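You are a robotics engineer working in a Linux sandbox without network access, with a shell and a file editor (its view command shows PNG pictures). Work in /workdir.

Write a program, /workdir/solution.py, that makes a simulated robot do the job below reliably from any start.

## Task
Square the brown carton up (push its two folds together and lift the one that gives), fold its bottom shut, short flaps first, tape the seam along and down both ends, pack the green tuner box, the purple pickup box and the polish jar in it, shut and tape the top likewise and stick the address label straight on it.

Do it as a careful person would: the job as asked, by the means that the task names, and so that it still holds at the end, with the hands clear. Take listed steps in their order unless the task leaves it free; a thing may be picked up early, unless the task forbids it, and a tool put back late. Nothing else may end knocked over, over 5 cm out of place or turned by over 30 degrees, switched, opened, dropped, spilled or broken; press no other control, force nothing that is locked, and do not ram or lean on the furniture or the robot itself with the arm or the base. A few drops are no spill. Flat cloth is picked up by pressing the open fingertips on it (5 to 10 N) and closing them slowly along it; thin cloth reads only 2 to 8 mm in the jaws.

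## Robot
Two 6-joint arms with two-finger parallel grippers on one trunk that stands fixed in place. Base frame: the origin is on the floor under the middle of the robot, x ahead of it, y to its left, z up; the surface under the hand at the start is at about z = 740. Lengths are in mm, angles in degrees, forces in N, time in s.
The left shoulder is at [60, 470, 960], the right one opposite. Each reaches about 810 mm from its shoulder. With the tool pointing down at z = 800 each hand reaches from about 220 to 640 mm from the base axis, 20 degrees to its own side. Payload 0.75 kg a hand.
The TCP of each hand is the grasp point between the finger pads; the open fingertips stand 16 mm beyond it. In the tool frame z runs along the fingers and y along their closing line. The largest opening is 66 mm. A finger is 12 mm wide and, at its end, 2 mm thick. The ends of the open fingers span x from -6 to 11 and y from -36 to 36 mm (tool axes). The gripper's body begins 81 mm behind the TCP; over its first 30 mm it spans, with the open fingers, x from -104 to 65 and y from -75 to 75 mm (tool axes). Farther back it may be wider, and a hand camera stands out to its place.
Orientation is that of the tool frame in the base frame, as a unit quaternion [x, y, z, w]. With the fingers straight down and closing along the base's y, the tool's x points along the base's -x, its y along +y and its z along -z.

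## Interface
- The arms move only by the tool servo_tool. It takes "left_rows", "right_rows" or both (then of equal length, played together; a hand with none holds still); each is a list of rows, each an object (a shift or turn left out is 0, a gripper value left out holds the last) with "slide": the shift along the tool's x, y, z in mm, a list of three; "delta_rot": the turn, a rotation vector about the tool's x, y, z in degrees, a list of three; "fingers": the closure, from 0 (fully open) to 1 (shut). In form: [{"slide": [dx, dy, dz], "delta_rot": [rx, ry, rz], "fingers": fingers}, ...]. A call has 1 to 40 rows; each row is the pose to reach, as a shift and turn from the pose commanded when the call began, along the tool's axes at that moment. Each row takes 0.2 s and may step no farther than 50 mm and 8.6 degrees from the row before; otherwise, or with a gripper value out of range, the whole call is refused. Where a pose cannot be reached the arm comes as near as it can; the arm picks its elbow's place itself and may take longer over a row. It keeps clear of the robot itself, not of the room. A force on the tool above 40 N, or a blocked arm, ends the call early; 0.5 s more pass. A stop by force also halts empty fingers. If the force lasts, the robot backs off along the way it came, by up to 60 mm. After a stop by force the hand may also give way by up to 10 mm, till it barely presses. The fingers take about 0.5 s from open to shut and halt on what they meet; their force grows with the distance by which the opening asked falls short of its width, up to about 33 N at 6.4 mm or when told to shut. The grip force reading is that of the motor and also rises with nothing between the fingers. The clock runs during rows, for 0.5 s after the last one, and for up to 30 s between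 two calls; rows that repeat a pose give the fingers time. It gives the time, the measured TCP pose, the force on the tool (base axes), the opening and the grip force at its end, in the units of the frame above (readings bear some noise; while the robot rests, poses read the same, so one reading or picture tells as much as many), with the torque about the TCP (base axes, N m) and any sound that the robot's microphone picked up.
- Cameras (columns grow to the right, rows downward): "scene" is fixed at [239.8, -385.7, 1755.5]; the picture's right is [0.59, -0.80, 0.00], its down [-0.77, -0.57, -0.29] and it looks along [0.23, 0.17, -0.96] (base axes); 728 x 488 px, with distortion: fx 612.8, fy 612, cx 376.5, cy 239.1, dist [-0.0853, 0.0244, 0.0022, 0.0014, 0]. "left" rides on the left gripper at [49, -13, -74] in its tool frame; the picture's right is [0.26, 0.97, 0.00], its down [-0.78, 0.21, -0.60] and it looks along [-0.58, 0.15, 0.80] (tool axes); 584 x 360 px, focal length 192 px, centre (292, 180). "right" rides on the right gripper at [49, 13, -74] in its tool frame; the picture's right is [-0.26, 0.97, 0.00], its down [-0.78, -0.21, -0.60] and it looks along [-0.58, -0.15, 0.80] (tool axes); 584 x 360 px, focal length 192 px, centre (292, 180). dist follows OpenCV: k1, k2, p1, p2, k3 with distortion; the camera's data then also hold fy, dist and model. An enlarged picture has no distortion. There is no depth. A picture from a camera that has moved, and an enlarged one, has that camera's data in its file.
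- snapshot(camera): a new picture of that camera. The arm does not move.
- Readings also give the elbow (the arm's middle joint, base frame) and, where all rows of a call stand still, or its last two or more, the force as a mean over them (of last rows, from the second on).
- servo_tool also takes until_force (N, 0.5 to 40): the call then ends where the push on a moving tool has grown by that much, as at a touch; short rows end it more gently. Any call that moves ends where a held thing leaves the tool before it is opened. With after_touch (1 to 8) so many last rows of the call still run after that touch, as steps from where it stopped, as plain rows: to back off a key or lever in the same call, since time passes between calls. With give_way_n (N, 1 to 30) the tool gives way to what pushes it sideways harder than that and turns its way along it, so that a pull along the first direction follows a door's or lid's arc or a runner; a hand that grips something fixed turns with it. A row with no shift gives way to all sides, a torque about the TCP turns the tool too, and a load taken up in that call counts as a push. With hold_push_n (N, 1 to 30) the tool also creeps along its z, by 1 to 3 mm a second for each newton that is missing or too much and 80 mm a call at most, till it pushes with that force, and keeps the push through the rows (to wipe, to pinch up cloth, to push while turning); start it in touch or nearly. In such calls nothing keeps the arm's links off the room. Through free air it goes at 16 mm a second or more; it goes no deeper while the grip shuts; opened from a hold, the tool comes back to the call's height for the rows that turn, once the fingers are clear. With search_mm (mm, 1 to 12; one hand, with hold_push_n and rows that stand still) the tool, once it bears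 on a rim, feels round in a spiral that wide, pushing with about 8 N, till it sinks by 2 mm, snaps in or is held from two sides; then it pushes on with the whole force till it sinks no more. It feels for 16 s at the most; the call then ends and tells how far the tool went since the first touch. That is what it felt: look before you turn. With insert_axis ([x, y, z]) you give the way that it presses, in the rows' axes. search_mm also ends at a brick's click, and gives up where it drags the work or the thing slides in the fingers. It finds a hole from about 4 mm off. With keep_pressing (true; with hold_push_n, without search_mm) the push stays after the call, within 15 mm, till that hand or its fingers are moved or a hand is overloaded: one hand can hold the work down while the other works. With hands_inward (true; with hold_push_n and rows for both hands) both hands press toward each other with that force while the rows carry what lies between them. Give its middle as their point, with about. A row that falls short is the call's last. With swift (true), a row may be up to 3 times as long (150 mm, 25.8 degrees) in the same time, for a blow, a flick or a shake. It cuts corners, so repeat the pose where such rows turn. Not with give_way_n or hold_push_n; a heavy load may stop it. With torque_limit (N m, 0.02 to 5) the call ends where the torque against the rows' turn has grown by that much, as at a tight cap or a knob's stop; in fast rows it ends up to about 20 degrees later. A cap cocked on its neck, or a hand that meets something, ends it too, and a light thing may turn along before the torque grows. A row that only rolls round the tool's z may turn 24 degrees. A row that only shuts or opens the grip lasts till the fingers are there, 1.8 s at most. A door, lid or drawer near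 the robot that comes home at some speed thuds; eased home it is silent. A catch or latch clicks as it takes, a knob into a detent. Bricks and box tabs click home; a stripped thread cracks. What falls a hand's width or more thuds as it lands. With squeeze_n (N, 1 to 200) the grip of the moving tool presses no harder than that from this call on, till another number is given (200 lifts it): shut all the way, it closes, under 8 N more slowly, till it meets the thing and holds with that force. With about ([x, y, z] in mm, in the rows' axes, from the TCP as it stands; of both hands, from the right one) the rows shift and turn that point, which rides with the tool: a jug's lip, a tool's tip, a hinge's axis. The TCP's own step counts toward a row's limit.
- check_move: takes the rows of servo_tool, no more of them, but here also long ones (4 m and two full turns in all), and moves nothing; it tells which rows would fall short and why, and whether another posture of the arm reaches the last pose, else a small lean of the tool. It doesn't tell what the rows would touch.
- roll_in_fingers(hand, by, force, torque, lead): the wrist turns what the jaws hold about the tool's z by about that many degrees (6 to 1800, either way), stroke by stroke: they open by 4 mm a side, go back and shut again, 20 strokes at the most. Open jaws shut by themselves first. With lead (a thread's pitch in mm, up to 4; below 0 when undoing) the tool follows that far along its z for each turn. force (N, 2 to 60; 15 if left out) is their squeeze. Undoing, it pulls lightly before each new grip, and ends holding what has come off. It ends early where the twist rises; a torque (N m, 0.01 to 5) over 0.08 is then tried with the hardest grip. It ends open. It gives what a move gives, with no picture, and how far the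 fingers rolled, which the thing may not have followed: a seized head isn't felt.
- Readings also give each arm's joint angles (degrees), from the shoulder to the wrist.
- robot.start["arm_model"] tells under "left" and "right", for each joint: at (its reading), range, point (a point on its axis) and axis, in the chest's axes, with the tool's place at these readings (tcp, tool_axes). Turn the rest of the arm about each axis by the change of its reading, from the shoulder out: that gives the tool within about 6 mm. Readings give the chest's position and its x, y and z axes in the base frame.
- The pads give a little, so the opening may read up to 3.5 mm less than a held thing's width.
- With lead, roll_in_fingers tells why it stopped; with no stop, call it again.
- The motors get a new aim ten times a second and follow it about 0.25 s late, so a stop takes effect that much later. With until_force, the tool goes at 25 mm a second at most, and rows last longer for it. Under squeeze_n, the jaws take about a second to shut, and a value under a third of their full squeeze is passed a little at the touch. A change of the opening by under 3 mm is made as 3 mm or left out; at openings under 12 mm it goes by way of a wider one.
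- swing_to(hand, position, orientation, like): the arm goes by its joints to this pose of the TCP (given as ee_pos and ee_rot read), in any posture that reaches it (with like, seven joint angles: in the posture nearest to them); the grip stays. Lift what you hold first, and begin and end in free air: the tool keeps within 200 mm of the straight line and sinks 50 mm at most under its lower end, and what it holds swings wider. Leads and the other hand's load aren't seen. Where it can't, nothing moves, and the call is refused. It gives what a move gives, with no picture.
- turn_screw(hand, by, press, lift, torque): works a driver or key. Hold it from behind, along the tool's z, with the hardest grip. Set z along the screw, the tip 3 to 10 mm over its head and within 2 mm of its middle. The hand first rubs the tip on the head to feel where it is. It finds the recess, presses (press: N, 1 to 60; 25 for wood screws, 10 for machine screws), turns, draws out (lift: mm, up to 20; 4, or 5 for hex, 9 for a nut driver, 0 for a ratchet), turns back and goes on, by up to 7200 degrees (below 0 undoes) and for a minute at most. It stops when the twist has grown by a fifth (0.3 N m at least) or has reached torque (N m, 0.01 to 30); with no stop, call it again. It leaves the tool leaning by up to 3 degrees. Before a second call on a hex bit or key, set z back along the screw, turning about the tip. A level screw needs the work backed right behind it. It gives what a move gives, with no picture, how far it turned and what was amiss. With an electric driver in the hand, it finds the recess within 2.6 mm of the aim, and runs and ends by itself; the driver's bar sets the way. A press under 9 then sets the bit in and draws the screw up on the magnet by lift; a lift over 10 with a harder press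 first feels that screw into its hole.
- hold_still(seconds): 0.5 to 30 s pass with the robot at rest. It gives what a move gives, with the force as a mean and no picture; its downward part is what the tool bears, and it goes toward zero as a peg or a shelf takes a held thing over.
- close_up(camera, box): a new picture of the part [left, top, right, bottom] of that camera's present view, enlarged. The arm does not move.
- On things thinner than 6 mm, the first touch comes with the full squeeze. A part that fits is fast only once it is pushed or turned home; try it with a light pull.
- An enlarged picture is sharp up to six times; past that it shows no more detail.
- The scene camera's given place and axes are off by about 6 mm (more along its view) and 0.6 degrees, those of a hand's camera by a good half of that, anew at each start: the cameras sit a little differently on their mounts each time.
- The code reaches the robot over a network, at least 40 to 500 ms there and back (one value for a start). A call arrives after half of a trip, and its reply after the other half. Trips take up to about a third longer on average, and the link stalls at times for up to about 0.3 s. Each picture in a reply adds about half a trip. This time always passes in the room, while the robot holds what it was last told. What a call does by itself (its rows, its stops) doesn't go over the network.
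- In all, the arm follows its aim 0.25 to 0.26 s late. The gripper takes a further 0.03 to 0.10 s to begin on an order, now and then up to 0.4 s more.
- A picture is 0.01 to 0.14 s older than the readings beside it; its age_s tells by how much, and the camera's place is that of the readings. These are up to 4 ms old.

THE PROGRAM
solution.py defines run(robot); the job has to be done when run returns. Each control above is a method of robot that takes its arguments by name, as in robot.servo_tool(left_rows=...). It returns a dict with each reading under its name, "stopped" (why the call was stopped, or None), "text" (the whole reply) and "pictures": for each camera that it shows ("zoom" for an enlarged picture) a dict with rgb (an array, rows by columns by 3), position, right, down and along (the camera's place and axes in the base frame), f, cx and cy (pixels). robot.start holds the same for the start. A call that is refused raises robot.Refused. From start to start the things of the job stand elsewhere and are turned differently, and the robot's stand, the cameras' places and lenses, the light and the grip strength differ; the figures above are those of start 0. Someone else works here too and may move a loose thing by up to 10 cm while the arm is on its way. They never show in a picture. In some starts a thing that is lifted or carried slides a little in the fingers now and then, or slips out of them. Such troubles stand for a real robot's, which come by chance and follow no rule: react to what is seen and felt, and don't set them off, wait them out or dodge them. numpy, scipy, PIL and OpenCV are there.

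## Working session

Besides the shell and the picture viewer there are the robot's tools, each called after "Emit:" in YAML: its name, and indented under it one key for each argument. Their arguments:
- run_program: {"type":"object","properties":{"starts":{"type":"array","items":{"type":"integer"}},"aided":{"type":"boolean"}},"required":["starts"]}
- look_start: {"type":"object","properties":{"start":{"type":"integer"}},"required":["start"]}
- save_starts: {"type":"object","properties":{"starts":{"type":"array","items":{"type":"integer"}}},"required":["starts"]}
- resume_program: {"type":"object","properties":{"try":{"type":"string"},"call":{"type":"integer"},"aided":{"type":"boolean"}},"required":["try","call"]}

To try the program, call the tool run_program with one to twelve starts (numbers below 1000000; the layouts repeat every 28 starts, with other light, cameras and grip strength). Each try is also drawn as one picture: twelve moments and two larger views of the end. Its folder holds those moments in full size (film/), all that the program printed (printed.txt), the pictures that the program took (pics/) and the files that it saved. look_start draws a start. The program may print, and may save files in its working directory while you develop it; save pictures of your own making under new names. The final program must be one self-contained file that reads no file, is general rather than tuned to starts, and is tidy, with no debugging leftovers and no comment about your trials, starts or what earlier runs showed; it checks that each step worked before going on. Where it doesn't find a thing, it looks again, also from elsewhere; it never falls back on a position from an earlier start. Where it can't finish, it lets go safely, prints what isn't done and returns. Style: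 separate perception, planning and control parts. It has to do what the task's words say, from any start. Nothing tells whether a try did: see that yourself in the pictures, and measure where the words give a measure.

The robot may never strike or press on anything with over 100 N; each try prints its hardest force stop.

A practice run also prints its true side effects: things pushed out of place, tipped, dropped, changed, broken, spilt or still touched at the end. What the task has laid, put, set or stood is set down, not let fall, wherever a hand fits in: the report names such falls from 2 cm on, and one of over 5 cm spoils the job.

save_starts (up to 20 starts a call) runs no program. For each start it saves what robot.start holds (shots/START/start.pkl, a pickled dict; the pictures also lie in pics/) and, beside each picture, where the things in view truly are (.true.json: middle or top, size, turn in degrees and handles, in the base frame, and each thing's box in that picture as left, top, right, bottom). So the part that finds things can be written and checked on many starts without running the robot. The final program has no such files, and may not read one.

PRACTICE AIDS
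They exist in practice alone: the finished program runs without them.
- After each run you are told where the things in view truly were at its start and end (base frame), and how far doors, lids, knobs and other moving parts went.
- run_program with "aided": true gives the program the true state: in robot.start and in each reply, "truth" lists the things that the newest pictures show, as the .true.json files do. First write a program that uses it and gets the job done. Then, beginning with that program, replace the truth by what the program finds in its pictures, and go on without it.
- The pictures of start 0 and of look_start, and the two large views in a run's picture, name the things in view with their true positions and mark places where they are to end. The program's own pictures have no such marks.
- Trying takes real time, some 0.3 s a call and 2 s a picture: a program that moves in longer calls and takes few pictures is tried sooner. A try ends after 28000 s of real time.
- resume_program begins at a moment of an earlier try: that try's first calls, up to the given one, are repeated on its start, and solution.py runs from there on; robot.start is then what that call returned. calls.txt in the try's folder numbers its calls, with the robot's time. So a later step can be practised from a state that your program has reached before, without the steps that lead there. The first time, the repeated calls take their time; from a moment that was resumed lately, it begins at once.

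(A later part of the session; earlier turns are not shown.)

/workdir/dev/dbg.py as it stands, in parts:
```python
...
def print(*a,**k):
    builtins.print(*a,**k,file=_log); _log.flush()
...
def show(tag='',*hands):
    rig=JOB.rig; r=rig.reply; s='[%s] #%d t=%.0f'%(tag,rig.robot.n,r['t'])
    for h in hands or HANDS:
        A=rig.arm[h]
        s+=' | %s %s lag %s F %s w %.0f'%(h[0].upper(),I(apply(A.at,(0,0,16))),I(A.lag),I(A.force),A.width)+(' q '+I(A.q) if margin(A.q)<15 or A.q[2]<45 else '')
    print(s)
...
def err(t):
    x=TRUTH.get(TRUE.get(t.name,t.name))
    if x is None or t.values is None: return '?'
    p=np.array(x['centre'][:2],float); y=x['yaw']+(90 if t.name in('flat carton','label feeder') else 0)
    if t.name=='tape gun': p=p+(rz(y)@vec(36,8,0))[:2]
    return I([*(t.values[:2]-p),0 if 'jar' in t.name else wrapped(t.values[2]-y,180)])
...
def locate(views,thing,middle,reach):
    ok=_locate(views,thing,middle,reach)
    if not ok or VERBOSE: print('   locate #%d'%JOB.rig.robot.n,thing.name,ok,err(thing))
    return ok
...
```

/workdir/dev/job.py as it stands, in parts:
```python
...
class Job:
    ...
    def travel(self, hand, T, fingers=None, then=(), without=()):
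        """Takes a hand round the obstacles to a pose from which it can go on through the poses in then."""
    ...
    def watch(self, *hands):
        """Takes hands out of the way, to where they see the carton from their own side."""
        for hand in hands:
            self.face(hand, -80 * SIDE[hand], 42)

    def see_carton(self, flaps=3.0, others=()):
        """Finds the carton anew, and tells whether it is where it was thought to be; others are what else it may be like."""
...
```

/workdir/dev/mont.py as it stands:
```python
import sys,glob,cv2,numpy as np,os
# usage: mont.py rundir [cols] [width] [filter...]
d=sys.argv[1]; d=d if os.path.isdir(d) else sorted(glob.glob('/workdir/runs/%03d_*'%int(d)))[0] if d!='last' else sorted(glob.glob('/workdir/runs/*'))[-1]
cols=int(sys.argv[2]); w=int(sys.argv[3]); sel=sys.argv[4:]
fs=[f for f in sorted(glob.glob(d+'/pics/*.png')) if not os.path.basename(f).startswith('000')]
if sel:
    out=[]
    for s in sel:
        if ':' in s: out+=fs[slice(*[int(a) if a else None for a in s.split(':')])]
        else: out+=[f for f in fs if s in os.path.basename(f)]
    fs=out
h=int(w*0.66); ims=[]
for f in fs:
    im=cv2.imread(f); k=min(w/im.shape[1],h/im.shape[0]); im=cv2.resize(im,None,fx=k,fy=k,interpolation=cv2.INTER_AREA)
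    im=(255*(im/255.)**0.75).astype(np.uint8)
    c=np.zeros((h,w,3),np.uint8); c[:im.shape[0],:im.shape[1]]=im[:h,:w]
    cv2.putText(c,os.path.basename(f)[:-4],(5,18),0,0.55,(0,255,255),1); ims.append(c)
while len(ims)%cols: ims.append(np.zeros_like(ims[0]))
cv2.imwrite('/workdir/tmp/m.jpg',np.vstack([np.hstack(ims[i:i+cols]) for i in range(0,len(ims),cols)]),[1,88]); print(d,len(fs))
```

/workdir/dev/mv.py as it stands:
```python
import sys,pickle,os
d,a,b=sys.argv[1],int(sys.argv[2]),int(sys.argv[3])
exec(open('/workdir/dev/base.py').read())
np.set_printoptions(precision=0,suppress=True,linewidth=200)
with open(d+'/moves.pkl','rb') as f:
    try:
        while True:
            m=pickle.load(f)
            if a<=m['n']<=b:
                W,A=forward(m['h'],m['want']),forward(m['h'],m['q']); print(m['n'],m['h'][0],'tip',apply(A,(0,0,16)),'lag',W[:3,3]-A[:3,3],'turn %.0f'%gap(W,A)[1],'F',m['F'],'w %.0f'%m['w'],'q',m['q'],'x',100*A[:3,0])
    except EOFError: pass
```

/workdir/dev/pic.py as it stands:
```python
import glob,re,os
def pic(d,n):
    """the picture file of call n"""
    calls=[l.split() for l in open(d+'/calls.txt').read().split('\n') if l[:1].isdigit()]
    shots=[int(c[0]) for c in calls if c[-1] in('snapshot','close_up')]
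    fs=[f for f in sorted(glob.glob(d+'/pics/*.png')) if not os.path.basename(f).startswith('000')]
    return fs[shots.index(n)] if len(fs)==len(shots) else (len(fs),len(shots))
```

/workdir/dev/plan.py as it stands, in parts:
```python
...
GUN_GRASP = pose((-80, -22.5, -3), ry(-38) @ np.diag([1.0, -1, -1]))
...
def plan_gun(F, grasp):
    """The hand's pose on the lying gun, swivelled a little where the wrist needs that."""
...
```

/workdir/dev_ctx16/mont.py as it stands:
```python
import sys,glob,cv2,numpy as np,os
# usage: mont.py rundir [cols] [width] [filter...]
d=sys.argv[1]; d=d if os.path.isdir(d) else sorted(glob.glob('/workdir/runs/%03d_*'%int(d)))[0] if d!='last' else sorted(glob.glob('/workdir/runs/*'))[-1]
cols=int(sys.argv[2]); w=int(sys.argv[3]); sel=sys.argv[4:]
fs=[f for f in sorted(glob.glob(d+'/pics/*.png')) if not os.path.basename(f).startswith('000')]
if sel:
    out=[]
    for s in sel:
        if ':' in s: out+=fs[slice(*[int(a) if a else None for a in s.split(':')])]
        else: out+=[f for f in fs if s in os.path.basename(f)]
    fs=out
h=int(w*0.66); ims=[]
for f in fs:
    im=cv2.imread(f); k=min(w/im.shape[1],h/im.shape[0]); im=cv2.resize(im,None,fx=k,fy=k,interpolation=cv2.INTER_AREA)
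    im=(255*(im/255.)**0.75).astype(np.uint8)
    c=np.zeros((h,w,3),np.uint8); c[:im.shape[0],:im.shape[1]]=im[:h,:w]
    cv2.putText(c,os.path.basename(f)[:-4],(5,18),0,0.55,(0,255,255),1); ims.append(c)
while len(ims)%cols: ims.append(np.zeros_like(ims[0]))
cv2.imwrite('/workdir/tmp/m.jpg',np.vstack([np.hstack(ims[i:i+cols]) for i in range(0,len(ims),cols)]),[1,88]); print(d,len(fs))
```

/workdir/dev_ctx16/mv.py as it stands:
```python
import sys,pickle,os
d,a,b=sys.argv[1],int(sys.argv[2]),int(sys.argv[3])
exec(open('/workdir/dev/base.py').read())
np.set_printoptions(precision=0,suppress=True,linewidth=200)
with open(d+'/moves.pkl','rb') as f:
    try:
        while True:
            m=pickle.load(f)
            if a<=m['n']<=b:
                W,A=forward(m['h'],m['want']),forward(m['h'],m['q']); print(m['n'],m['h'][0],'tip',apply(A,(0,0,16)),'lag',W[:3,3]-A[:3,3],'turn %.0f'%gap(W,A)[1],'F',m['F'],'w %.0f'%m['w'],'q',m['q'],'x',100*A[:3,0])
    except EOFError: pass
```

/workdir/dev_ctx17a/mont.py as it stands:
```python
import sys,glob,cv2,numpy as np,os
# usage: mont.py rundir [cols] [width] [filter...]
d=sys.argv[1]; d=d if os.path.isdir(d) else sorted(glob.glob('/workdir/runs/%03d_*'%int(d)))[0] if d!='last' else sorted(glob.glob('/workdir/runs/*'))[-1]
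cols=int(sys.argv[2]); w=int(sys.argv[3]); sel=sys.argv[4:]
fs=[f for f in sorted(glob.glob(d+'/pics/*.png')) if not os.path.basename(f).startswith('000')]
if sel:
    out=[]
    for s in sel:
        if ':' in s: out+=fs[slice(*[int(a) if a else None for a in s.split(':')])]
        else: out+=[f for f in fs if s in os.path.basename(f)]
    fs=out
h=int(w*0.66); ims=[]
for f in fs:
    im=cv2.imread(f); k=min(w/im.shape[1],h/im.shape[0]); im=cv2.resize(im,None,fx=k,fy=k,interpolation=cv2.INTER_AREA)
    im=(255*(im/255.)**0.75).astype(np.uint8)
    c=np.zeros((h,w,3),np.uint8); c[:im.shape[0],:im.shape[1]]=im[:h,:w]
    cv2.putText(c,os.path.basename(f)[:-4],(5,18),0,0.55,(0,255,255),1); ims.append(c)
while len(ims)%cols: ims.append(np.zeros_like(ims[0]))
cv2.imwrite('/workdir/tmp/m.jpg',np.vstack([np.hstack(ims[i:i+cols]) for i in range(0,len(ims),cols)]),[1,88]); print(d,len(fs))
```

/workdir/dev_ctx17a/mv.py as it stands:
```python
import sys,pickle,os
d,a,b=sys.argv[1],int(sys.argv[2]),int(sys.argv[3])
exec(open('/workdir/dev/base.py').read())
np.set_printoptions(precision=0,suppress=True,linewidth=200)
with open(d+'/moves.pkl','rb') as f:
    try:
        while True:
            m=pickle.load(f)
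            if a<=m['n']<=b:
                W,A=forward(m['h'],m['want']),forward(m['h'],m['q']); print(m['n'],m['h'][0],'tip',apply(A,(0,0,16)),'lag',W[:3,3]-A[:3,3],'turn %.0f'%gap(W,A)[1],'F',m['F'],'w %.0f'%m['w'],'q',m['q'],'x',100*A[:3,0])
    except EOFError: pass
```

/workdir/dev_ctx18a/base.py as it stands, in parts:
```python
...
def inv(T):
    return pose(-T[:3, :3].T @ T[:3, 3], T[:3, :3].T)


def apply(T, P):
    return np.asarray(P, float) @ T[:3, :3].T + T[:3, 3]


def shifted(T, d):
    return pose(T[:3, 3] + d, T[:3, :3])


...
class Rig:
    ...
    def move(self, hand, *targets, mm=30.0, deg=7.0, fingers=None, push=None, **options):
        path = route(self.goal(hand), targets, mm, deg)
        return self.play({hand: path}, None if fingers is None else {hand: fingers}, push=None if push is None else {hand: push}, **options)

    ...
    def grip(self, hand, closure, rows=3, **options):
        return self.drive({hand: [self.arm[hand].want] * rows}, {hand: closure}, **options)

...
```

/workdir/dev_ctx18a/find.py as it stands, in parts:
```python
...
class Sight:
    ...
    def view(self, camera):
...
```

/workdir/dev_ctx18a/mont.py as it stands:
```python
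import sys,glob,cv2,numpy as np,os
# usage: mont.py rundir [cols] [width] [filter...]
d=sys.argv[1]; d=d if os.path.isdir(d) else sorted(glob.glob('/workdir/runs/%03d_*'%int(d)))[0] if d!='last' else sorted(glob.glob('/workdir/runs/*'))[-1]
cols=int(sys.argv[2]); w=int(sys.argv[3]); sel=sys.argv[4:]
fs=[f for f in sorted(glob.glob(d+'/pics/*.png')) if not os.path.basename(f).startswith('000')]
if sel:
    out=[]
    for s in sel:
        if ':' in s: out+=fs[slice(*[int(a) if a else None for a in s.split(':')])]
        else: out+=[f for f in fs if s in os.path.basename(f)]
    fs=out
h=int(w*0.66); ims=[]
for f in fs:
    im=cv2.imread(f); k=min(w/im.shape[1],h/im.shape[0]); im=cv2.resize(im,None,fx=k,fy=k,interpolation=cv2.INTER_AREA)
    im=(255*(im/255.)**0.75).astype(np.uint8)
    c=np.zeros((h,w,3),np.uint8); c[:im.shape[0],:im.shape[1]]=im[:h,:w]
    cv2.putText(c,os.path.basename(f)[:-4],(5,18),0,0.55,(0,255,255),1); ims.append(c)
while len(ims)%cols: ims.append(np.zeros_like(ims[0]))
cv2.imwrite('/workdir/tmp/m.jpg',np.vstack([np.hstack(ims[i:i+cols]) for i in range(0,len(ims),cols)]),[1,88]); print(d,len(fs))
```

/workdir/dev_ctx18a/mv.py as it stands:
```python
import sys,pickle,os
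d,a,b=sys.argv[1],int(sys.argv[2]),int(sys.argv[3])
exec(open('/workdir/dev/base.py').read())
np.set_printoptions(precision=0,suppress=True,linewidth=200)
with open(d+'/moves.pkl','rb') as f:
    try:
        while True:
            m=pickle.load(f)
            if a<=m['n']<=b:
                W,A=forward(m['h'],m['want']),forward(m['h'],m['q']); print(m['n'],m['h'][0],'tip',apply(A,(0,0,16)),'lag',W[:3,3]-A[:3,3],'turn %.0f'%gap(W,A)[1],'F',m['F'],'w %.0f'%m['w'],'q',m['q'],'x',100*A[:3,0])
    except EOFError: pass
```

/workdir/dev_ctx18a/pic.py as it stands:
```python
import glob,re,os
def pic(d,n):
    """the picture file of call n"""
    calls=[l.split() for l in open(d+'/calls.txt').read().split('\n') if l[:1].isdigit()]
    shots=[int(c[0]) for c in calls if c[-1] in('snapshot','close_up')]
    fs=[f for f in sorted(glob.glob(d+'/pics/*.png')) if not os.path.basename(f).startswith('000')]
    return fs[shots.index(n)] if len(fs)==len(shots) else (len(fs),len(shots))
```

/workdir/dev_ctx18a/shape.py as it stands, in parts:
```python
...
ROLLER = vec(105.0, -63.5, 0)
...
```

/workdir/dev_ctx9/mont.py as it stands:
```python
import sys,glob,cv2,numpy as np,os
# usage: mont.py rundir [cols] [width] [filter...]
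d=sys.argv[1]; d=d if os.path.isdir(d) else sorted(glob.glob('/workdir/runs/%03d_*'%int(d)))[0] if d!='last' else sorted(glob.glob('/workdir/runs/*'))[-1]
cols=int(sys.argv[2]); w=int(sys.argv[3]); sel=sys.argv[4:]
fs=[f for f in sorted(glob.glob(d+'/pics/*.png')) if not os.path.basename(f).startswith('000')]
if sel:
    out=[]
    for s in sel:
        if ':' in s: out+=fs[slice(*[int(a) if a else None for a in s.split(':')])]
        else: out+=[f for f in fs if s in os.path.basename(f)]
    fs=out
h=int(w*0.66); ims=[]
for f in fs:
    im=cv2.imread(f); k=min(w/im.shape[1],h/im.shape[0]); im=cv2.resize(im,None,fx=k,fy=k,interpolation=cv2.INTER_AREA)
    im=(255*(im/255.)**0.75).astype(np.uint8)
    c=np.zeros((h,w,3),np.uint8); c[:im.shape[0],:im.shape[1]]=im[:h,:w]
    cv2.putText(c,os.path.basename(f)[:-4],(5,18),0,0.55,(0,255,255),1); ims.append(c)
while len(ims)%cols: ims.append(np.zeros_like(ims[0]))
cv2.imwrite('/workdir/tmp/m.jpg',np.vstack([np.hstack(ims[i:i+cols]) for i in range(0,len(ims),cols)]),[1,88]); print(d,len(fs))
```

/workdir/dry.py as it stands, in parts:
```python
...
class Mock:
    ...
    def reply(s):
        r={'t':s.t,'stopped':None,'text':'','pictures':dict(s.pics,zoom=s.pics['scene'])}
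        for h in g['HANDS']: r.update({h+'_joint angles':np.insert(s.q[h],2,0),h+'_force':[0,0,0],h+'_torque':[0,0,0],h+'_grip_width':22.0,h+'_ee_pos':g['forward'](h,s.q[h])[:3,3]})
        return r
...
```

```bash
cd /workdir; cat > tmp/sheet.py <<'E'
import sys
exec(open('/workdir/dev/pic.py').read())
from PIL import Image, ImageDraw
def sheet(items,cols=2,w=584,out='/workdir/tmp/m.jpg'):
    ims=[]
    for it in items:
        d,n=it[:2]; f=pic('/workdir/runs/'+d,n); im=Image.open(f).convert('RGB')
        if len(it)>2: im=im.crop(it[2])
        im=im.resize((w,int(im.height*w/im.width)),Image.LANCZOS); ImageDraw.Draw(im).text((4,4),'%s #%d'%(d,n),fill=(255,255,0)); ims.append(im)
    h=max(i.height for i in ims); rows=(len(ims)+cols-1)//cols
    S=Image.new('RGB',(cols*w,rows*h))
    for i,im in enumerate(ims): S.paste(im,((i%cols)*w,(i//cols)*h))
    S.save(out,quality=88)
E
python3 -c "
exec(open('tmp/sheet.py').read())
sheet([('093_start15',n) for n in (476,490,504,519)])"; grep -n "^4[78][0-9] \|^49[0-9] " runs/093_start15/calls.txt | head -12; tail -c 1500 runs/093_start15/printed.txt
```

```text
470:470 830.9 s snapshot
471:471 837.5 s servo_tool
472:472 837.7 s snapshot
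473:473 838.1 s snapshot
474:474 838.4 s snapshot
475:475 846.4 s servo_tool
476:476 846.5 s snapshot
477:477 848.4 s servo_tool
478:478 850.0 s servo_tool
479:479 851.7 s servo_tool
480:480 854.5 s servo_tool
481:481 855.5 s servo_tool
FAILED tape Trouble('the tape gun could not be taken up')
```

View /workdir/tmp/m.jpg

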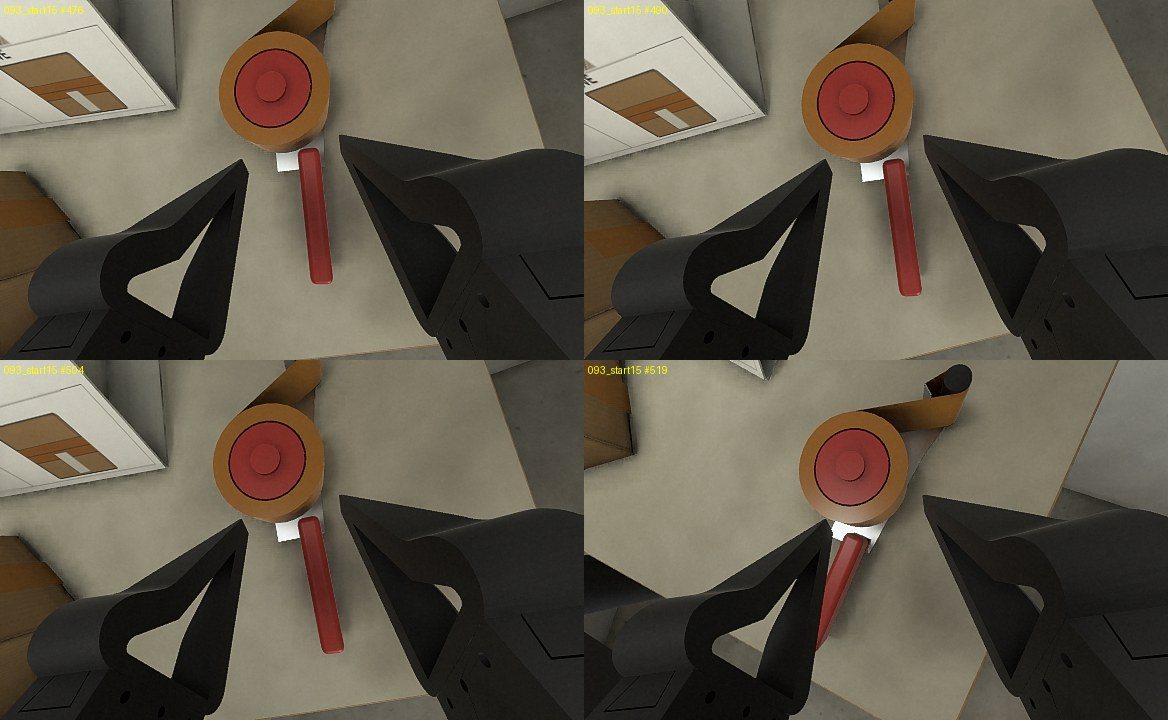

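```bash
cd /workdir; grep -n "take_gun\|put\]" runs/093_start15/log.txt; python3 dev/mv.py runs/093_start15 205 222 | grep ' r ' | cut -c1-140;  python3 dev/mv.py runs/093_start15 250 262 | grep ' r ' | cut -c1-140; grep -n "GUN_GRASP\b" dev/*.py | head -3; grep -n "def plan_gun" -A10 dev/plan.py; grep -n "^GUN\|^ROLL\|^STRIP" -A1 dev/shape.py
```

```text
4:[put] #41 t=95 | L 10,-81,903 lag 0,-1,0 F 1,2,-8 w 66 q 95,45,48,0,88,95
6:[put] #52 t=119 | L 9,1,901 lag 1,-1,2 F -1,1,-7 w 66 q 96,26,81,0,73,96
8:[put] #63 t=143 | L 9,85,903 lag 1,-3,0 F 0,1,-8 w 66 q 98,11,103,0,66,98
64:[take_gun] #221 t=414 | R 565,-433,1033 lag 0,0,2 F -11,4,-7 w 22
95:[put] #267 t=489 | R 472,-685,852 lag 1,1,1 F 0,0,-6 w 53
109:[put] #336 t=626 | R 474,-261,820 lag 1,2,0 F -2,0,-6 w 66
112:[put] #357 t=662 | R 418,-157,818 lag 0,2,1 F -3,0,-7 w 66
115:[put] #378 t=695 | R 416,-153,853 lag 1,2,2 F -1,0,-7 w 66
161:[put] #485 t=862 | R 478,-686,844 lag 0,2,-7 F 0,0,-6 w 66
165:[put] #499 t=880 | R 461,-661,825 lag 0,0,-5 F 1,-1,-5 w 66
170:[put] #514 t=901 | R 460,-688,872 lag -2,-4,-6 F -1,0,-7 w 7
173:FAILED tape #519 Trouble('the tape gun could not be taken up') take_gun:2211 < g:2640 < lay_tape:2344 < tape:2360 < run:2600
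209 r tip [ 459. -246. 1000.] lag [ 2.  0. -0.] turn 0 F [-0.  2. -6.] w 0 q [ 5. 30. 82. 63. 98. 63.] x [-14.  34.  93.]
211 r tip [ 346. -461. 1170.] lag [-0. -0.  2.] turn 0 F [ 9. -3.  6.] w 0 q [-25. -11.  87.  40. 111. -93.] x [-14. -76. -63.]
215 r tip [ 462. -683.  864.] lag [-0. -0. -0.] turn 0 F [ 1. -1.  3.] w 53 q [-38.  12. 121.  57.  25.  96.] x [79. -3. 61.]
217 r tip [ 465. -681.  802.] lag [ 1. -0.  1.] turn 0 F [-2. -1.  3.] w 53 q [-37.  22. 122.  79.  22.  71.] x [79. -1. 61.]
218 r tip [ 467. -680.  754.] lag [ 0. -1. -0.] turn 0 F [-7.  4.  6.] w 53 q [-37.  30. 122. 101.  22.  48.] x [79. -1. 62.]
219 r tip [ 468. -680.  754.] lag [-1. -0. -0.] turn 0 F [-5.  4.  5.] w 22 q [-37.  30. 122. 100.  22.  49.] x [79. -1. 62.]
220 r tip [ 466. -680.  859.] lag [ 1. -1.  5.] turn 1 F [  0.   1. -12.] w 22 q [-37.  14. 120.  58.  26.  95.] x [79. -1. 61.]
221 r tip [ 565. -433. 1033.] lag [-0. -0.  2.] turn 0 F [-11.   4.  -7.] w 22 q [-16.  14.  93.  62.  65. -59.] x [-73.  -2. -68.]
250 r tip [ 244.   38. 1029.] lag [-2.  6. -0.] turn 1 F [ -2. -13.  -5.] w 22 q [ 92.  38.  62. -68.  93.  36.] x [-23. -90. -38.]
251 r tip [ 247.   35. 1026.] lag [-3.  5.  2.] turn 1 F [-4. 25. -4.] w 22 q [ 92.  37.  64. -68.  92.  37.] x [-22. -90. -38.]
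252 r tip [ 250.   32. 1027.] lag [-3.  4.  2.] turn 1 F [-4. 19. -5.] w 23 q [ 91.  37.  65. -69.  92.  37.] x [-23. -90. -38.]
253 r tip [ 256.   24. 1001.] lag [-4.  5.  3.] turn 1 F [-3. 22. -5.] w 23 q [ 90.  35.  71. -67.  88.  44.] x [-25. -87. -42.]
254 r tip [ 268.    1. 1024.] lag [-1.  5.  1.] turn 0 F [-3. 20. -1.] w 23 q [ 87.  24.  81. -62.  79.  49.] x [-29. -79. -53.]
255 r tip [ 275.  -10. 1034.] lag [ 3.  2. -4.] turn 1 F [-3. 19.  2.] w 23 q [ 86.  18.  86. -59.  74.  52.] x [-32. -74. -60.]
256 r tip [ 274.   -8. 1030.] lag [ 3.  1. -8.] turn 2 F [-4. 14.  8.] w 23 q [ 86.  18.  87. -60.  72.  53.] x [-31. -73. -61.]
257 r tip [ 274.   -8. 1021.] lag [ 4.  1. -6.] turn 1 F [-5. 10.  8.] w 23 q [ 86.  19.  88. -60.  72.  54.] x [-31. -74. -60.]
258 r tip [ 270.   -3. 1013.] lag [ 4.  1. -7.] turn 1 F [-4. -5.  0.] w 23 q [ 86.  21.  87. -61.  73.  55.] x [-30. -75. -59.]
259 r tip [ 258.   15. 1017.] lag [ 1.  3. -2.] turn 0 F [ -0. -15.  -6.] w 22 q [ 88.  25.  79. -59.  77.  52.] x [-32. -75. -58.]
260 r tip [ 269.    3. 1152.] lag [-0.  2.  1.] turn 0 F [ -0.   0. -10.] w 22 q [ 87.  22.  59. -57.  89.  30.] x [-31. -76. -57.]
dev/job.py:21:        self.busy, self.views, self.flaws, self.on_gun = [], [], [], GUN_GRASP
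dev/job.py:566:            T = plan_gun(before, GUN_GRASP)
dev/job.py:576:            arm, self.on_gun = rig.arm['right'], GUN_GRASP
323:def plan_gun(F, grasp):
324-    """The hand's pose on the lying gun, swivelled a little where the wrist needs that."""
325-    T = F @ pose(29 * Z) @ grasp
326-    options = {turn: pose(T[:3, 3], rz(turn) @ T[:3, :3]) for turn in (0, -5, 5, -10, 10, -14, 14)}
327-
328-    def cost(turn):
329-        T = options[turn]
330-        return strain('right', line(shifted(T, 120 * Z), T, 10)) + (turn / 16) ** 2
331-
332-    return options[best(options, cost, 'reach the tape gun', 12)]
333-
109:ROLL = cylinder(52.5, -23, 25, 24) + (0, 1.5, 0)
110:ROLLER = vec(105.0, -63.5, 0)
111-ON_ROLLER = cylinder(12, -23, 25, 12) + ROLLER
112:STRIP = np.array([(x, y, z) for x, y in ((47, 23), (46, 22), (95, -70), (94, -71)) for z in (-23, 25)], float)
113:GUN = np.vstack([cylinder(54, -29, 29, 8), lattice((94, 118), (-74, -38), (-29, 29)), lattice((-193, -130), (-33, -11), (-18, 18))])
114-
```

```bash
cd /workdir; cat mk.py; cat > dev/x.py <<'E'
def x_gun(j):
    rig, gun = j.rig, j.things['tape gun']
    j.watch('right'); j.see_carton()
    before = gun.frame
    T = plan_gun(before, GUN_GRASP)
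    j.travel('right', shifted(T, 110 * Z), 0.2, [T])
    locate([j.sight.view('right')], gun, gun.values[:2], 30)
    print('err',err(gun))
    T = gun.frame @ inv(before) @ T
    rig.move('right', shifted(T, 50 * Z), mm=15)
    rig.move('right', T, mm=10)
    rig.grip('right', 1)
    arm=rig.arm['right']
    print(rig.reply['right_gripper_force'])
    arm.load, arm.point = [(3, apply(inv(GUN_GRASP), (-15, -8, 0)), 3 * Z)], apply(inv(GUN_GRASP), ROLLER)
    for z in (0,10,20,35,50,70,90,110):
        rig.move('right', shifted(T, z * Z), mm=10); show('z%d'%z,'right'); j.sight.view('right'); t=TRUTH['red tape gun']; print(t['centre'],t.get('tilt'),t['yaw'],rig.reply['right_gripper_force'])
E
./mk.py x_gun dev/x.py @93_15:close_flaps
```

```text
#!/usr/bin/env python3
"""mk.py stage,stage,... [extra files] [@try_start:stage] [-v] -> solution.py"""
import sys,glob,pickle,base64
files='base shape eye find geo plan job dbg'.split(); res=None; tail=''
for a in sys.argv[2:]:
    if a.startswith('@'): res=a[1:].split(':')
    elif '=' in a:
        n,st=a.split('='); tail+='BY_START[%r]=%r\n'%(tuple(pickle.load(open('/workdir/shots/%s/start.pkl'%n,'rb'))['left_ee_pos']),st.split(','))
    elif a=='-v': tail+='VERBOSE=True\n'
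    else: files.append(a)
src='\n\n'.join(open('/workdir/dev/'+a+'.py').read() for a in files)+'\nSTAGES=%r\n'%sys.argv[1].split(',')+tail
if res:
    t,s=res[0].split('_'); d='/workdir/runs/%03d_start%s'%(int(t),s); best=None
    with open(d+'/states.pkl','rb') as f:
        try:
            while True:
                st=pickle.load(f)
                if st['name']==res[1].rstrip('1') and not (best and res[1].endswith('1')): best=st
        except EOFError: pass
    print('resume',d,'state n',best['n'],'first call',open(d+'/calls.txt').readline().strip())
    src+='RESUME=%r\n'%base64.b64encode(pickle.dumps(best))
open('/workdir/solution.py','w').write(src)
compile(src,'solution.py','exec')Traceback (most recent call last):
  File "/workdir/./mk.py", line 11, in <module>
    src='\n\n'.join(open('/workdir/dev/'+a+'.py').read() for a in files)+'\nSTAGES=%r\n'%sys.argv[1].split(',')+tail
        ~~~~~~~~~~~^^^^^^^^^^^^^^^^^^^^^^^^^^^^^^^^^^^^^^^^^^^^^^^^^^^^^
  File "/workdir/./mk.py", line 11, in <genexpr>
    src='\n\n'.join(open('/workdir/dev/'+a+'.py').read() for a in files)+'\nSTAGES=%r\n'%sys.argv[1].split(',')+tail
                    ~~~~^^^^^^^^^^^^^^^^^^^^^^^^^
FileNotFoundError: [Errno 2] No such file or directory: '/workdir/dev/dev/x.py.py'
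```

```bash
cd /workdir; ./mk.py x_gun x @93_15:close_flaps
```

```text
resume /workdir/runs/093_start15 state n 470 first call 1 3.2 s servo_tool
```

Emit:
resume_program:
  try: "093_start15"
  call: 470
  aided: true

```text
start 15: the program ran to its end; ended at 864 s after 27 calls; force stops 0; side effects: parts carton back top is still touched; parts carton front top is still touched; picture: runs/094_start15/film.png
truly, at the start (base frame, mm): brown carton middle [414.0, -246.0, 742.0], turned -96.0 degrees; green tuner box middle [419.0, 111.0, 757.0], turned 177.0 degrees; brown carton inside top [370.0, -242.0, 828.0], turned -96.0 degrees; purple pickup box middle [357.0, 2.0, 759.0], turned -67.0 degrees; polish jar middle [462.0, 228.0, 761.0], turned -57.0 degrees; address label middle [528.0, 30.0, 815.0], turned -75.0 degrees; brown carton left wall middle [418.0, -211.0, 749.0], turned to 2.0 degrees (shut 90.0, open 0.0); brown carton left top flap middle [507.0, -220.0, 749.0], turned to 0.0 degrees (shut 90.0, open 0.0); brown carton front top flap middle [508.0, -255.0, 742.0], turned to 0.0 degrees (shut 90.0, open 0.0); brown carton back wall middle [398.0, -415.0, 752.0], turned to 178.0 degrees (shut 90.0, open 0.0); brown carton back top flap middle [491.0, -424.0, 752.0], turned to 0.0 degrees (shut 90.0, open 0.0); brown carton left bottom flap middle [328.0, -203.0, 749.0], turned to 0.0 degrees (shut 90.0, open 0.0); brown carton front bottom flap middle [321.0, -237.0, 742.0], turned to 0.0 degrees (shut 90.0, open 0.0); brown carton back bottom flap middle [304.0, -406.0, 752.0], turned to 0.0 degrees (shut 90.0, open 0.0); leaflet middle [716.0, -349.0, 873.0], turned -100.0 degrees; label feeder middle [586.0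, 45.0, 777.0], turned -75.0 degrees
truly, at the end (base frame, mm): brown carton middle [506.0, -165.0, 792.0], turned -58.0 degrees; address label middle [528.0, 30.0, 815.0], turned -75.0 degrees; brown carton left top flap middle [393.0, -147.0, 839.0], turned to 90.0 degrees (shut 90.0, open 0.0); brown carton left wall middle [369.0, -111.0, 792.0], turned to 87.7 degrees (shut 90.0, open 0.0); brown carton back top flap middle [399.0, -240.0, 843.0], turned to 90.3 degrees (shut 90.0, open 0.0); brown carton front top flap middle [469.0, -188.0, 843.0], turned to 90.3 degrees (shut 90.0, open 0.0); red tape gun middle [488.0, -687.0, 769.0], turned -4.0 degrees; brown carton back wall middle [362.0, -263.0, 792.0], turned to 92.3 degrees (shut 90.0, open 0.0); brown carton back bottom flap middle [399.0, -240.0, 742.0], turned to 90.0 degrees (shut 90.0, open 0.0); brown carton right top flap middle [475.0, -281.0, 839.0], turned to 90.0 degrees (shut 90.0, open 0.0); brown carton right wall middle [499.0, -317.0, 792.0], turned to 87.7 degrees (shut 90.0, open 0.0); label feeder middle [586.0, 45.0, 777.0], turned -75.0 degrees; leaflet middle [716.0, -349.0, 873.0], turned -100.0 degrees
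truly, parts that move: brown carton left wall turns from 90 (shut) to 0 (open) degrees: 2 at the start, 2 to 135 on the way, 87.7 at the end; brown carton left top flap turns from 90 (shut) to 0 (open) degrees: 0 at the start, -0.3 to 102.5 on the way, 90 at the end; brown carton front top flap turns from 90 (shut) to 0 (open) degrees: 0 at the start, -1.2 to 90.3 on the way, 90.3 at the end; brown carton back wall turns from 90 (shut) to 0 (open) degrees: 178 at the start, 45 to 178 on the way, 92.3 at the end; brown carton back top flap turns from 90 (shut) to 0 (open) degrees: 0 at the start, -0.9 to 90.3 on the way, 90.3 at the end; brown carton left bottom flap turns from 90 (shut) to 0 (open) degrees: 0 at the start, -0.9 to 114 on the way, 89.7 at the end; brown carton front bottom flap turns from 90 (shut) to 0 (open) degrees: 0 at the start, -2.4 to 90.3 on the way, 90 at the end; brown carton back bottom flap turns from 90 (shut) to 0 (open) degrees: 0 at the start, -2.1 to 90.3 on the way, 90 at the end
```

```bash
cd /workdir; cat runs/094_start15/log.txt; ls runs/094_start15/pics | tail -9;  python3 dev/mont.py runs/094_start15 4 400 4:14
```

```text
   see #474 0.93 433,-211,32,93,90,92,90,91 err 4,-2,0,5
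plan reach the tape gun 5 0.1
err 7,5,0
31.1
[z0] #480 t=853 | R 478,-683,755 lag -1,-1,-2 F -5,3,3 w 22
[507.0, -674.0, 769.0] 0 -5.0 30.8
[z10] #482 t=854 | R 478,-682,762 lag -1,-2,1 F 6,-5,-14 w 22
[506.0, -672.0, 775.0] 2 -4.0 31.2
[z20] #484 t=855 | R 477,-681,771 lag 0,-2,2 F 8,-6,-13 w 22
[505.0, -672.0, 783.0] 3 -4.0 30.9
[z35] #486 t=856 | R 476,-682,785 lag 1,-2,3 F 8,-7,-13 w 22
[504.0, -672.0, 798.0] 3 -4.0 30.8
[z50] #488 t=858 | R 476,-682,803 lag 1,-2,0 F 0,0,-6 w 28
[488.0, -687.0, 769.0] 0 -4.0 0.0
   !490 stopped in row 1 (right hand): the held thing left the tool; the commanded pose is now the measured one
[z70] #491 t=859 | R 477,-682,808 lag 0,0,0 F -2,1,0 w 0
[488.0, -687.0, 769.0] 0 -4.0 23.9
[z90] #493 t=862 | R 480,-686,855 lag -3,2,-12 F 0,2,-6 w 0
[488.0, -687.0, 769.0] 0 -4.0 24.1
[z110] #495 t=864 | R 480,-687,874 lag -2,3,-10 F 1,1,-7 w 0
[488.0, -687.0, 769.0] 0 -4.0 24.3
     ~ x_gun done #497 t=864 cpu 1: C 506,-165,792 y-58.0 t90; wall 87; Blrfb -,-,-,90; Tlrfb 90,90,90,90
536_right.png
539_right.json
539_right.png
541_right.json
541_right.png
543_right.json
543_right.png
544_scene.json
544_scene.png
runs/094_start15 10
```

View /workdir/tmp/m.jpg

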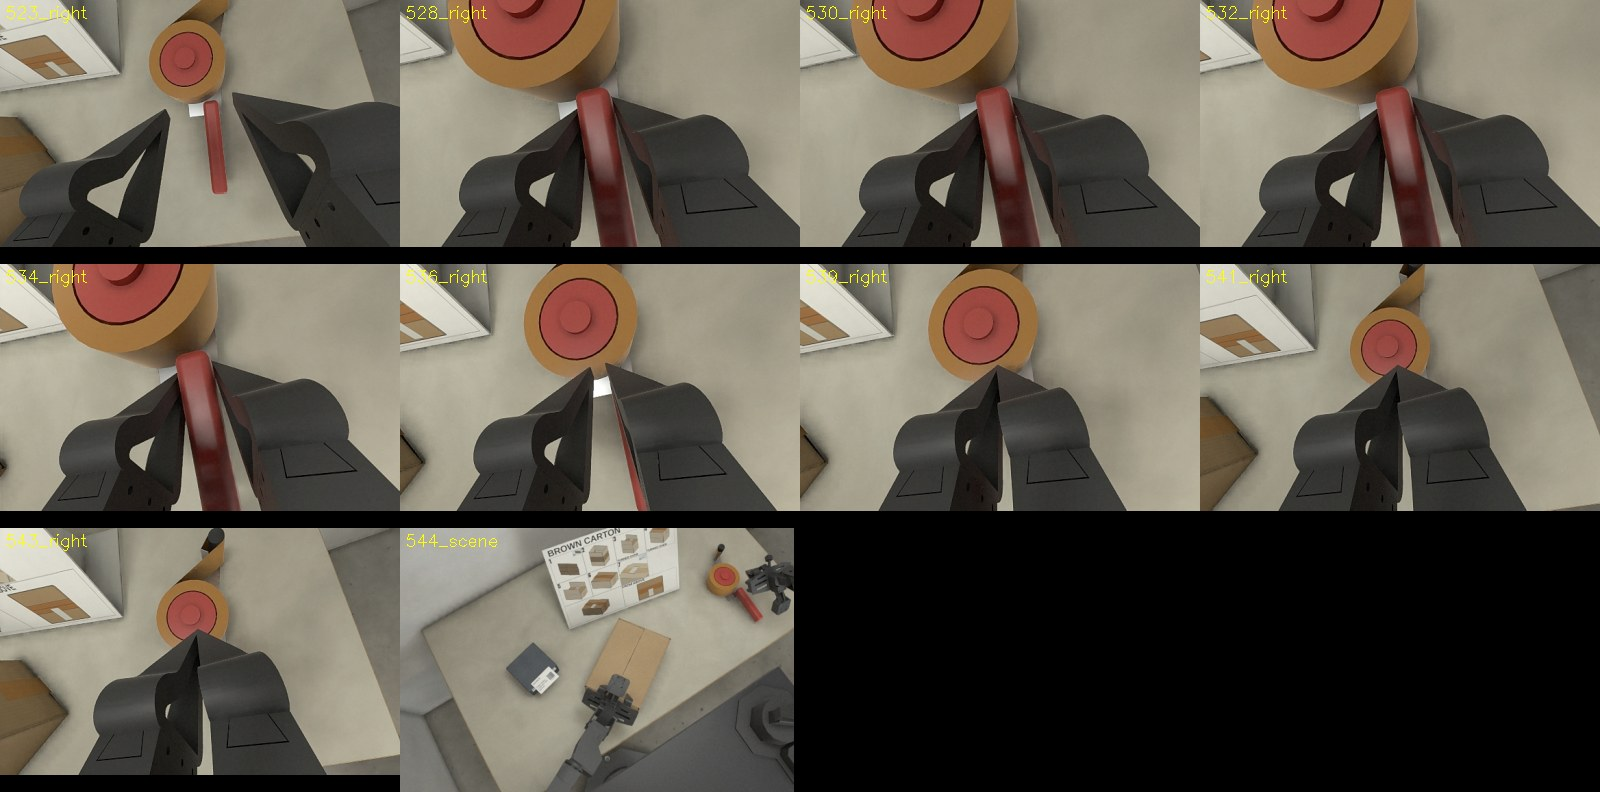

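```bash
cd /workdir; cat runs/093_start7/log.txt | cut -c1-200; python3 dev/mv.py runs/093_start7 60 86 | cut -c1-130
```

```text
  err tape  6,6,1 label 2,6,0 leafl ? green 0,6,1 purpl 1,4,0 polis 0,5,0 carton 3,4,0,0 | [ 0.5 -0.   0.  -2.9  0.9 -0.1] [-0.6 -0.5  0.2  2.9 -0.9 -2. ]
     ~ survey done #30 t=77 cpu 3: wall 2
plan reach the green tu (0,0,26 0) 0.0
[put] #41 t=107 | L 8,-80,901 lag 2,-2,2 F 0,1,-6 w 66 q 95,45,48,0,88,95
plan reach the purple p (0,0,26 0) 0.0
[put] #52 t=131 | L 9,2,901 lag 1,-1,2 F 0,-1,-8 w 66 q 96,26,81,0,74,96
plan reach the polish j (0,0,26 0.075) 0.1
plan reach the polish j (0,0,26 0.075) 0.1
   locate #63 polish jar False -88,48,0
plan reach the polish j (0,0,26 0.15) 5.4
   !69 stopped in row 4 (left hand): the force on the tool passed its limit at 40 N (the readings are from after the stop); the commanded pose is now the measured one
plan reach the polish j (0,0,26 0.15) 5.4
plan reach the polish j (0,0,26 0.15) 5.3
plan reach the polish j (0,0,26 0.15) 5.3
FAILED clear_table #86 Trouble('the polish jar could not be taken up') pick:1760 < store:1780 < clear_table:1798 < run:2600
     ~ end C 453,-127,742 y-102.0 t0; wall 2
[end] #87 t=188 | L 576,64,854 lag 4,0,-1 F 16,-14,-4 w 66 | R 315,-544,1103 lag -2,1,2 F -1,1,-1 w 66
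60 l tip [507.  91. 753.] lag [-1.  0. -2.] turn 0 F [-1.  1.  4.] w 66 q [ 38.  50.  68.   8.  47. -26.] x [-48.  84. -26.]
61 l tip [499. 105. 851.] lag [-0. -2.  4.] turn 0 F [-0. -0. -6.] w 66 q [ 38.  39.  70.   7.  58. -25.] x [-48.  84. -25.]
62 l tip [496. 101. 853.] lag [ 0. -0.  2.] turn 0 F [ 14. -11.  -1.] w 66 q [40. 38. 71. -0. 56.  0.] x [-74.  62. -26.]
64 l tip [ 432.  171. 1003.] lag [2. 1. 3.] turn 0 F [ 12. -10.   2.] w 66 q [39. 10. 87.  1. 64. -2.] x [-73.  61. -32.]
66 l tip [583.  62. 857.] lag [-0.  0. -3.] turn 0 F [-16.  12.   0.] w 66 q [38. 48. 56.  2. 46. -3.] x [-66.  56. -50.]
68 l tip [597.  52. 821.] lag [ -6.   2. -25.] turn 2 F [-11.   9.   9.] w 66 q [38. 54. 52.  2. 42. -3.] x [-65.  55. -53.]
70 l tip [585.  67. 873.] lag [ -5.  -2. -19.] turn 2 F [ 17. -13.  -3.] w 66 q [37. 46. 58.  2. 45. -3.] x [-66.  54. -53.]
71 l tip [584.  68. 873.] lag [ -5.  -4. -19.] turn 2 F [ 18. -13.  -4.] w 66 q [37. 45. 58.  2. 45. -3.] x [-66.  54. -52.]
74 l tip [592.  49. 814.] lag [ -1.   5. -18.] turn 2 F [-12.   9.   6.] w 66 q [38. 54. 53.  2. 41. -4.] x [-64.  56. -53.]
75 l tip [602.  26. 794.] lag [ -1.  20. -41.] turn 5 F [-23.   9.  21.] w 65 q [39. 61. 46.  2. 40. -4.] x [-61.  56. -56.]
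76 l tip [578.  59. 854.] lag [1. 5. 0.] turn 1 F [ 18. -13.  -4.] w 66 q [38. 48. 57.  1. 45. -3.] x [-66.  56. -50.]
77 l tip [577.  60. 852.] lag [2. 4. 1.] turn 1 F [ 18. -14.  -4.] w 66 q [38. 48. 57.  1. 45. -3.] x [-66.  56. -50.]
79 l tip [591.  47. 809.] lag [ -0.   8. -13.] turn 1 F [-14.  10.   6.] w 66 q [38. 55. 51.  1. 42. -3.] x [-65.  56. -52.]
80 l tip [599.  26. 791.] lag [  1.  20. -39.] turn 4 F [-22.  10.  21.] w 65 q [39. 60. 46.  2. 40. -3.] x [-62.  56. -56.]
81 l tip [578.  62. 854.] lag [ 1.  3. -0.] turn 0 F [ 17. -13.  -3.] w 66 q [38. 47. 58.  2. 45. -3.] x [-66.  56. -50.]
82 l tip [577.  62. 853.] lag [2. 2. 0.] turn 0 F [ 17. -13.  -4.] w 66 q [38. 47. 58.  2. 45. -3.] x [-66.  56. -50.]
84 l tip [593.  49. 812.] lag [ -2.   5. -16.] turn 2 F [-17.  11.   9.] w 66 q [38. 55. 52.  2. 42. -4.] x [-65.  56. -52.]
85 l tip [600.  28. 792.] lag [  0.  19. -39.] turn 4 F [-22.  10.  20.] w 65 q [39. 61. 46.  2. 40. -4.] x [-62.  56. -55.]
86 l tip [576.  64. 854.] lag [ 4.  0. -1.] turn 0 F [ 16. -14.  -4.] w 66 q [38. 46. 59.  2. 44. -3.] x [-66.  56. -50.]
```

```bash
cd /workdir; cat runs/093_start14/log.txt | cut -c1-200 | sed -n '8,40p'; python3 dev/mv.py runs/093_start14 64 100 | grep ' r ' | cut -c1-130
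```

```text
[put] #63 t=137 | L 10,85,902 lag 0,-3,1 F -1,-1,-7 w 66 q 97,11,103,0,66,97
     ~ clear_table done #64 t=137 cpu 3: wall -
plan find room for the  355,-120,740 6.1
plan slide the carton 0,-85,26 0.0
   see #69 0.84 472,-67,4,3,0,2,-2,0 err ?
   see #82 0.90 329,-110,9,2,0,3,1,0 err ?
plan find room for the  355,-120,740 5.3
plan slide the carton 0,-85,26 0.0
   see #87 0.82 330,-110,8,2,0,2,1,1 err ?
   see #99 0.90 322,-115,10,2,1,3,1,2 err ?
plan find room for the  355,-120,740 5.1
plan slide the carton 0,-85,26 0.0
   see #104 0.85 323,-115,10,2,0,2,2,2 err ?
   see #116 0.91 325,-115,10,2,1,3,2,2 err ?
plan find room for the  355,-120,740 4.9
plan slide the carton 0,-85,26 0.0
   see #121 0.85 326,-115,10,2,0,2,2,2 err ?
   see #133 0.90 328,-114,10,2,1,3,1,2 err ?
plan find room for the  355,-120,740 4.8
plan slide the carton 0,-85,26 0.0
   see #138 0.83 328,-115,10,2,0,2,2,2 err ?
   see #150 0.90 330,-115,10,2,1,3,2,2 err ?
plan find room for the  355,-120,740 4.7
plan slide the carton 0,-85,26 0.0
   see #155 0.83 330,-115,10,2,0,3,2,2 err ?
   see #167 0.89 335,-114,10,2,0,3,2,2 err ?
plan find room for the  355,-120,740 4.6
plan slide the carton 0,-85,26 0.0
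   see #172 0.82 335,-114,10,2,0,3,2,2 err ?
   see #184 0.90 331,-115,10,2,1,3,2,2 err ?
FAILED square_up #184 Trouble('the carton would not open') square_up:1935 < run:2600
     ~ end wall 2
[end] #185 t=359 | L 316,77,1042 lag -2,0,0 F -2,1,0 w 66 | R 304,-478,1041 lag 1,-1,1 F 8,-3,2 w 66
66 r tip [ 477. -157.  855.] lag [1. 2. 0.] turn 0 F [-14. -11.   0.] w 66 q [37. 39. 68. -0. 74. 33.] x [-100.   -7.    0.]
70 r tip [ 478. -154.  765.] lag [ 1. -1. -5.] turn 0 F [4. 3. 3.] w 66 q [37. 47. 72. -0. 62. 33.] x [-100.   -8.   -0.]
71 r tip [ 478. -155.  759.] lag [ 1. -0. -2.] turn 0 F [3. 1. 4.] w 66 q [37. 47. 72. -0. 61. 33.] x [-100.   -7.   -0.]
72 r tip [ 478. -154.  757.] lag [ 1. -1. -3.] turn 0 F [1. 0. 4.] w 66 q [37. 47. 72. -0. 61. 33.] x [-100.   -7.   -0.]
73 r tip [ 478. -154.  756.] lag [ 1. -1. -5.] turn 0 F [0. 0. 7.] w 66 q [37. 48. 72. -0. 61. 33.] x [-100.   -7.   -0.]
74 r tip [ 479. -154.  756.] lag [ 0. -1. -8.] turn 0 F [-3. -2. 11.] w 66 q [37. 48. 72. -0. 60. 33.] x [-100.   -7.   -1.]
75 r tip [ 479. -154.  755.] lag [-0. -1. -7.] turn 0 F [-1. -2. 14.] w 65 q [37. 48. 72. -0. 60. 33.] x [-100.   -7.   -1.]
76 r tip [ 347. -200.  756.] lag [-6. -3. -8.] turn 2 F [12.  8.  4.] w 66 q [ 43.  27. 112.  -0.  39.  53.] x [-99.  16.  -2.]
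77 r tip [ 343. -201.  756.] lag [-3. -2. -8.] turn 1 F [7. 5. 2.] w 66 q [ 44.  27. 112.  -0.  40.  53.] x [-99.  17.  -1.]
78 r tip [ 339. -203.  853.] lag [ 1. -1.  2.] turn 0 F [-2. -3. -7.] w 66 q [ 44.  15. 108.   0.  57.  54.] x [-99.  17.   0.]
79 r tip [ 304. -478. 1042.] lag [ 0. -1.  1.] turn 1 F [ 7. -3.  1.] w 66 q [ -33.  -17.  118.   36.   96. -114.] x [-14. -76. -6
84 r tip [ 339. -195.  854.] lag [2. 1. 1.] turn 1 F [-8. -7.  1.] w 66 q [ 45.  16. 106.   0.  58.  36.] x [-99. -15.   1.]
88 r tip [ 340. -193.  762.] lag [ 1. -1. -2.] turn 0 F [3. 2. 3.] w 66 q [ 45.  27. 110.  -0.  43.  36.] x [-99. -15.  -0.]
89 r tip [ 340. -193.  758.] lag [ 1. -1. -1.] turn 0 F [3. 2. 4.] w 66 q [ 45.  28. 110.  -0.  42.  36.] x [-99. -15.  -0.]
90 r tip [ 340. -194.  756.] lag [ 1. -0. -2.] turn 0 F [-1. -1.  8.] w 66 q [ 45.  28. 110.  -0.  42.  36.] x [-99. -15.  -0.]
91 r tip [ 341. -193.  756.] lag [ 0. -1. -5.] turn 0 F [-1. -0. 14.] w 66 q [ 45.  28. 110.  -0.  41.  36.] x [-99. -15.  -1.]
92 r tip [ 341. -192.  755.] lag [ 0. -1. -4.] turn 1 F [ 2.  2. 18.] w 65 q [ 45.  28. 110.  -0.  41.  36.] x [-99. -16.  -1.]
93 r tip [ 345. -202.  755.] lag [-4. -2. -4.] turn 1 F [10.  8. -0.] w 66 q [ 43.  27. 112.  -0.  40.  53.] x [-99.  17.  -1.]
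94 r tip [ 344. -203.  756.] lag [-4. -1. -5.] turn 1 F [ 8. 10. -0.] w 66 q [ 43.  27. 112.  -0.  40.  53.] x [-98.  17.  -1.]
95 r tip [ 342. -208.  852.] lag [-2.  4.  3.] turn 1 F [-2. -2. -7.] w 66 q [ 43.  15. 108.  -0.  57.  54.] x [-98.  18.  -0.]
96 r tip [ 304. -477. 1042.] lag [ 1. -1.  1.] turn 0 F [ 8. -4.  2.] w 66 q [ -33.  -17.  118.   36.   96. -114.] x [-14. -77. -6
```

```bash
cd /workdir; python3 dev/mv.py runs/093_start7 53 60 | cut -c1-130; python3 -c "
exec(open('tmp/sheet.py').read())
sheet([('093_start14',n) for n in (67,69,80,81,82,99)],3,530)"
```

```text
53 l tip [496. 106. 853.] lag [ 0. -3.  2.] turn 0 F [-12.   9.   1.] w 66 q [ 39.  37.  73.   3.  55. -10.] x [-65.  71. -26.]
55 l tip [503.  96. 797.] lag [-0.  0. -1.] turn 0 F [-13.   9.   2.] w 66 q [ 38.  45.  70.   7.  51. -26.] x [-48.  83. -26.]
56 l tip [506.  93. 754.] lag [-1. -1. -4.] turn 0 F [-12.  10.   4.] w 66 q [ 38.  50.  69.   8.  47. -26.] x [-48.  83. -26.]
57 l tip [508.  91. 755.] lag [-3.  0. -4.] turn 1 F [-13.  10.   3.] w 0 q [ 38.  50.  68.   7.  47. -26.] x [-48.  83. -27.]
58 l tip [506.  92. 834.] lag [-1. -1.  1.] turn 0 F [ 1. -1. -7.] w 0 q [ 38.  43.  65.   6.  58. -24.] x [-48.  84. -25.]
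59 l tip [507.  91. 754.] lag [-2.  1. -3.] turn 0 F [ 0. -0.  4.] w 0 q [ 38.  50.  68.   7.  48. -26.] x [-48.  84. -26.]
60 l tip [507.  91. 753.] lag [-1.  0. -2.] turn 0 F [-1.  1.  4.] w 66 q [ 38.  50.  68.   8.  47. -26.] x [-48.  84. -26.]
```

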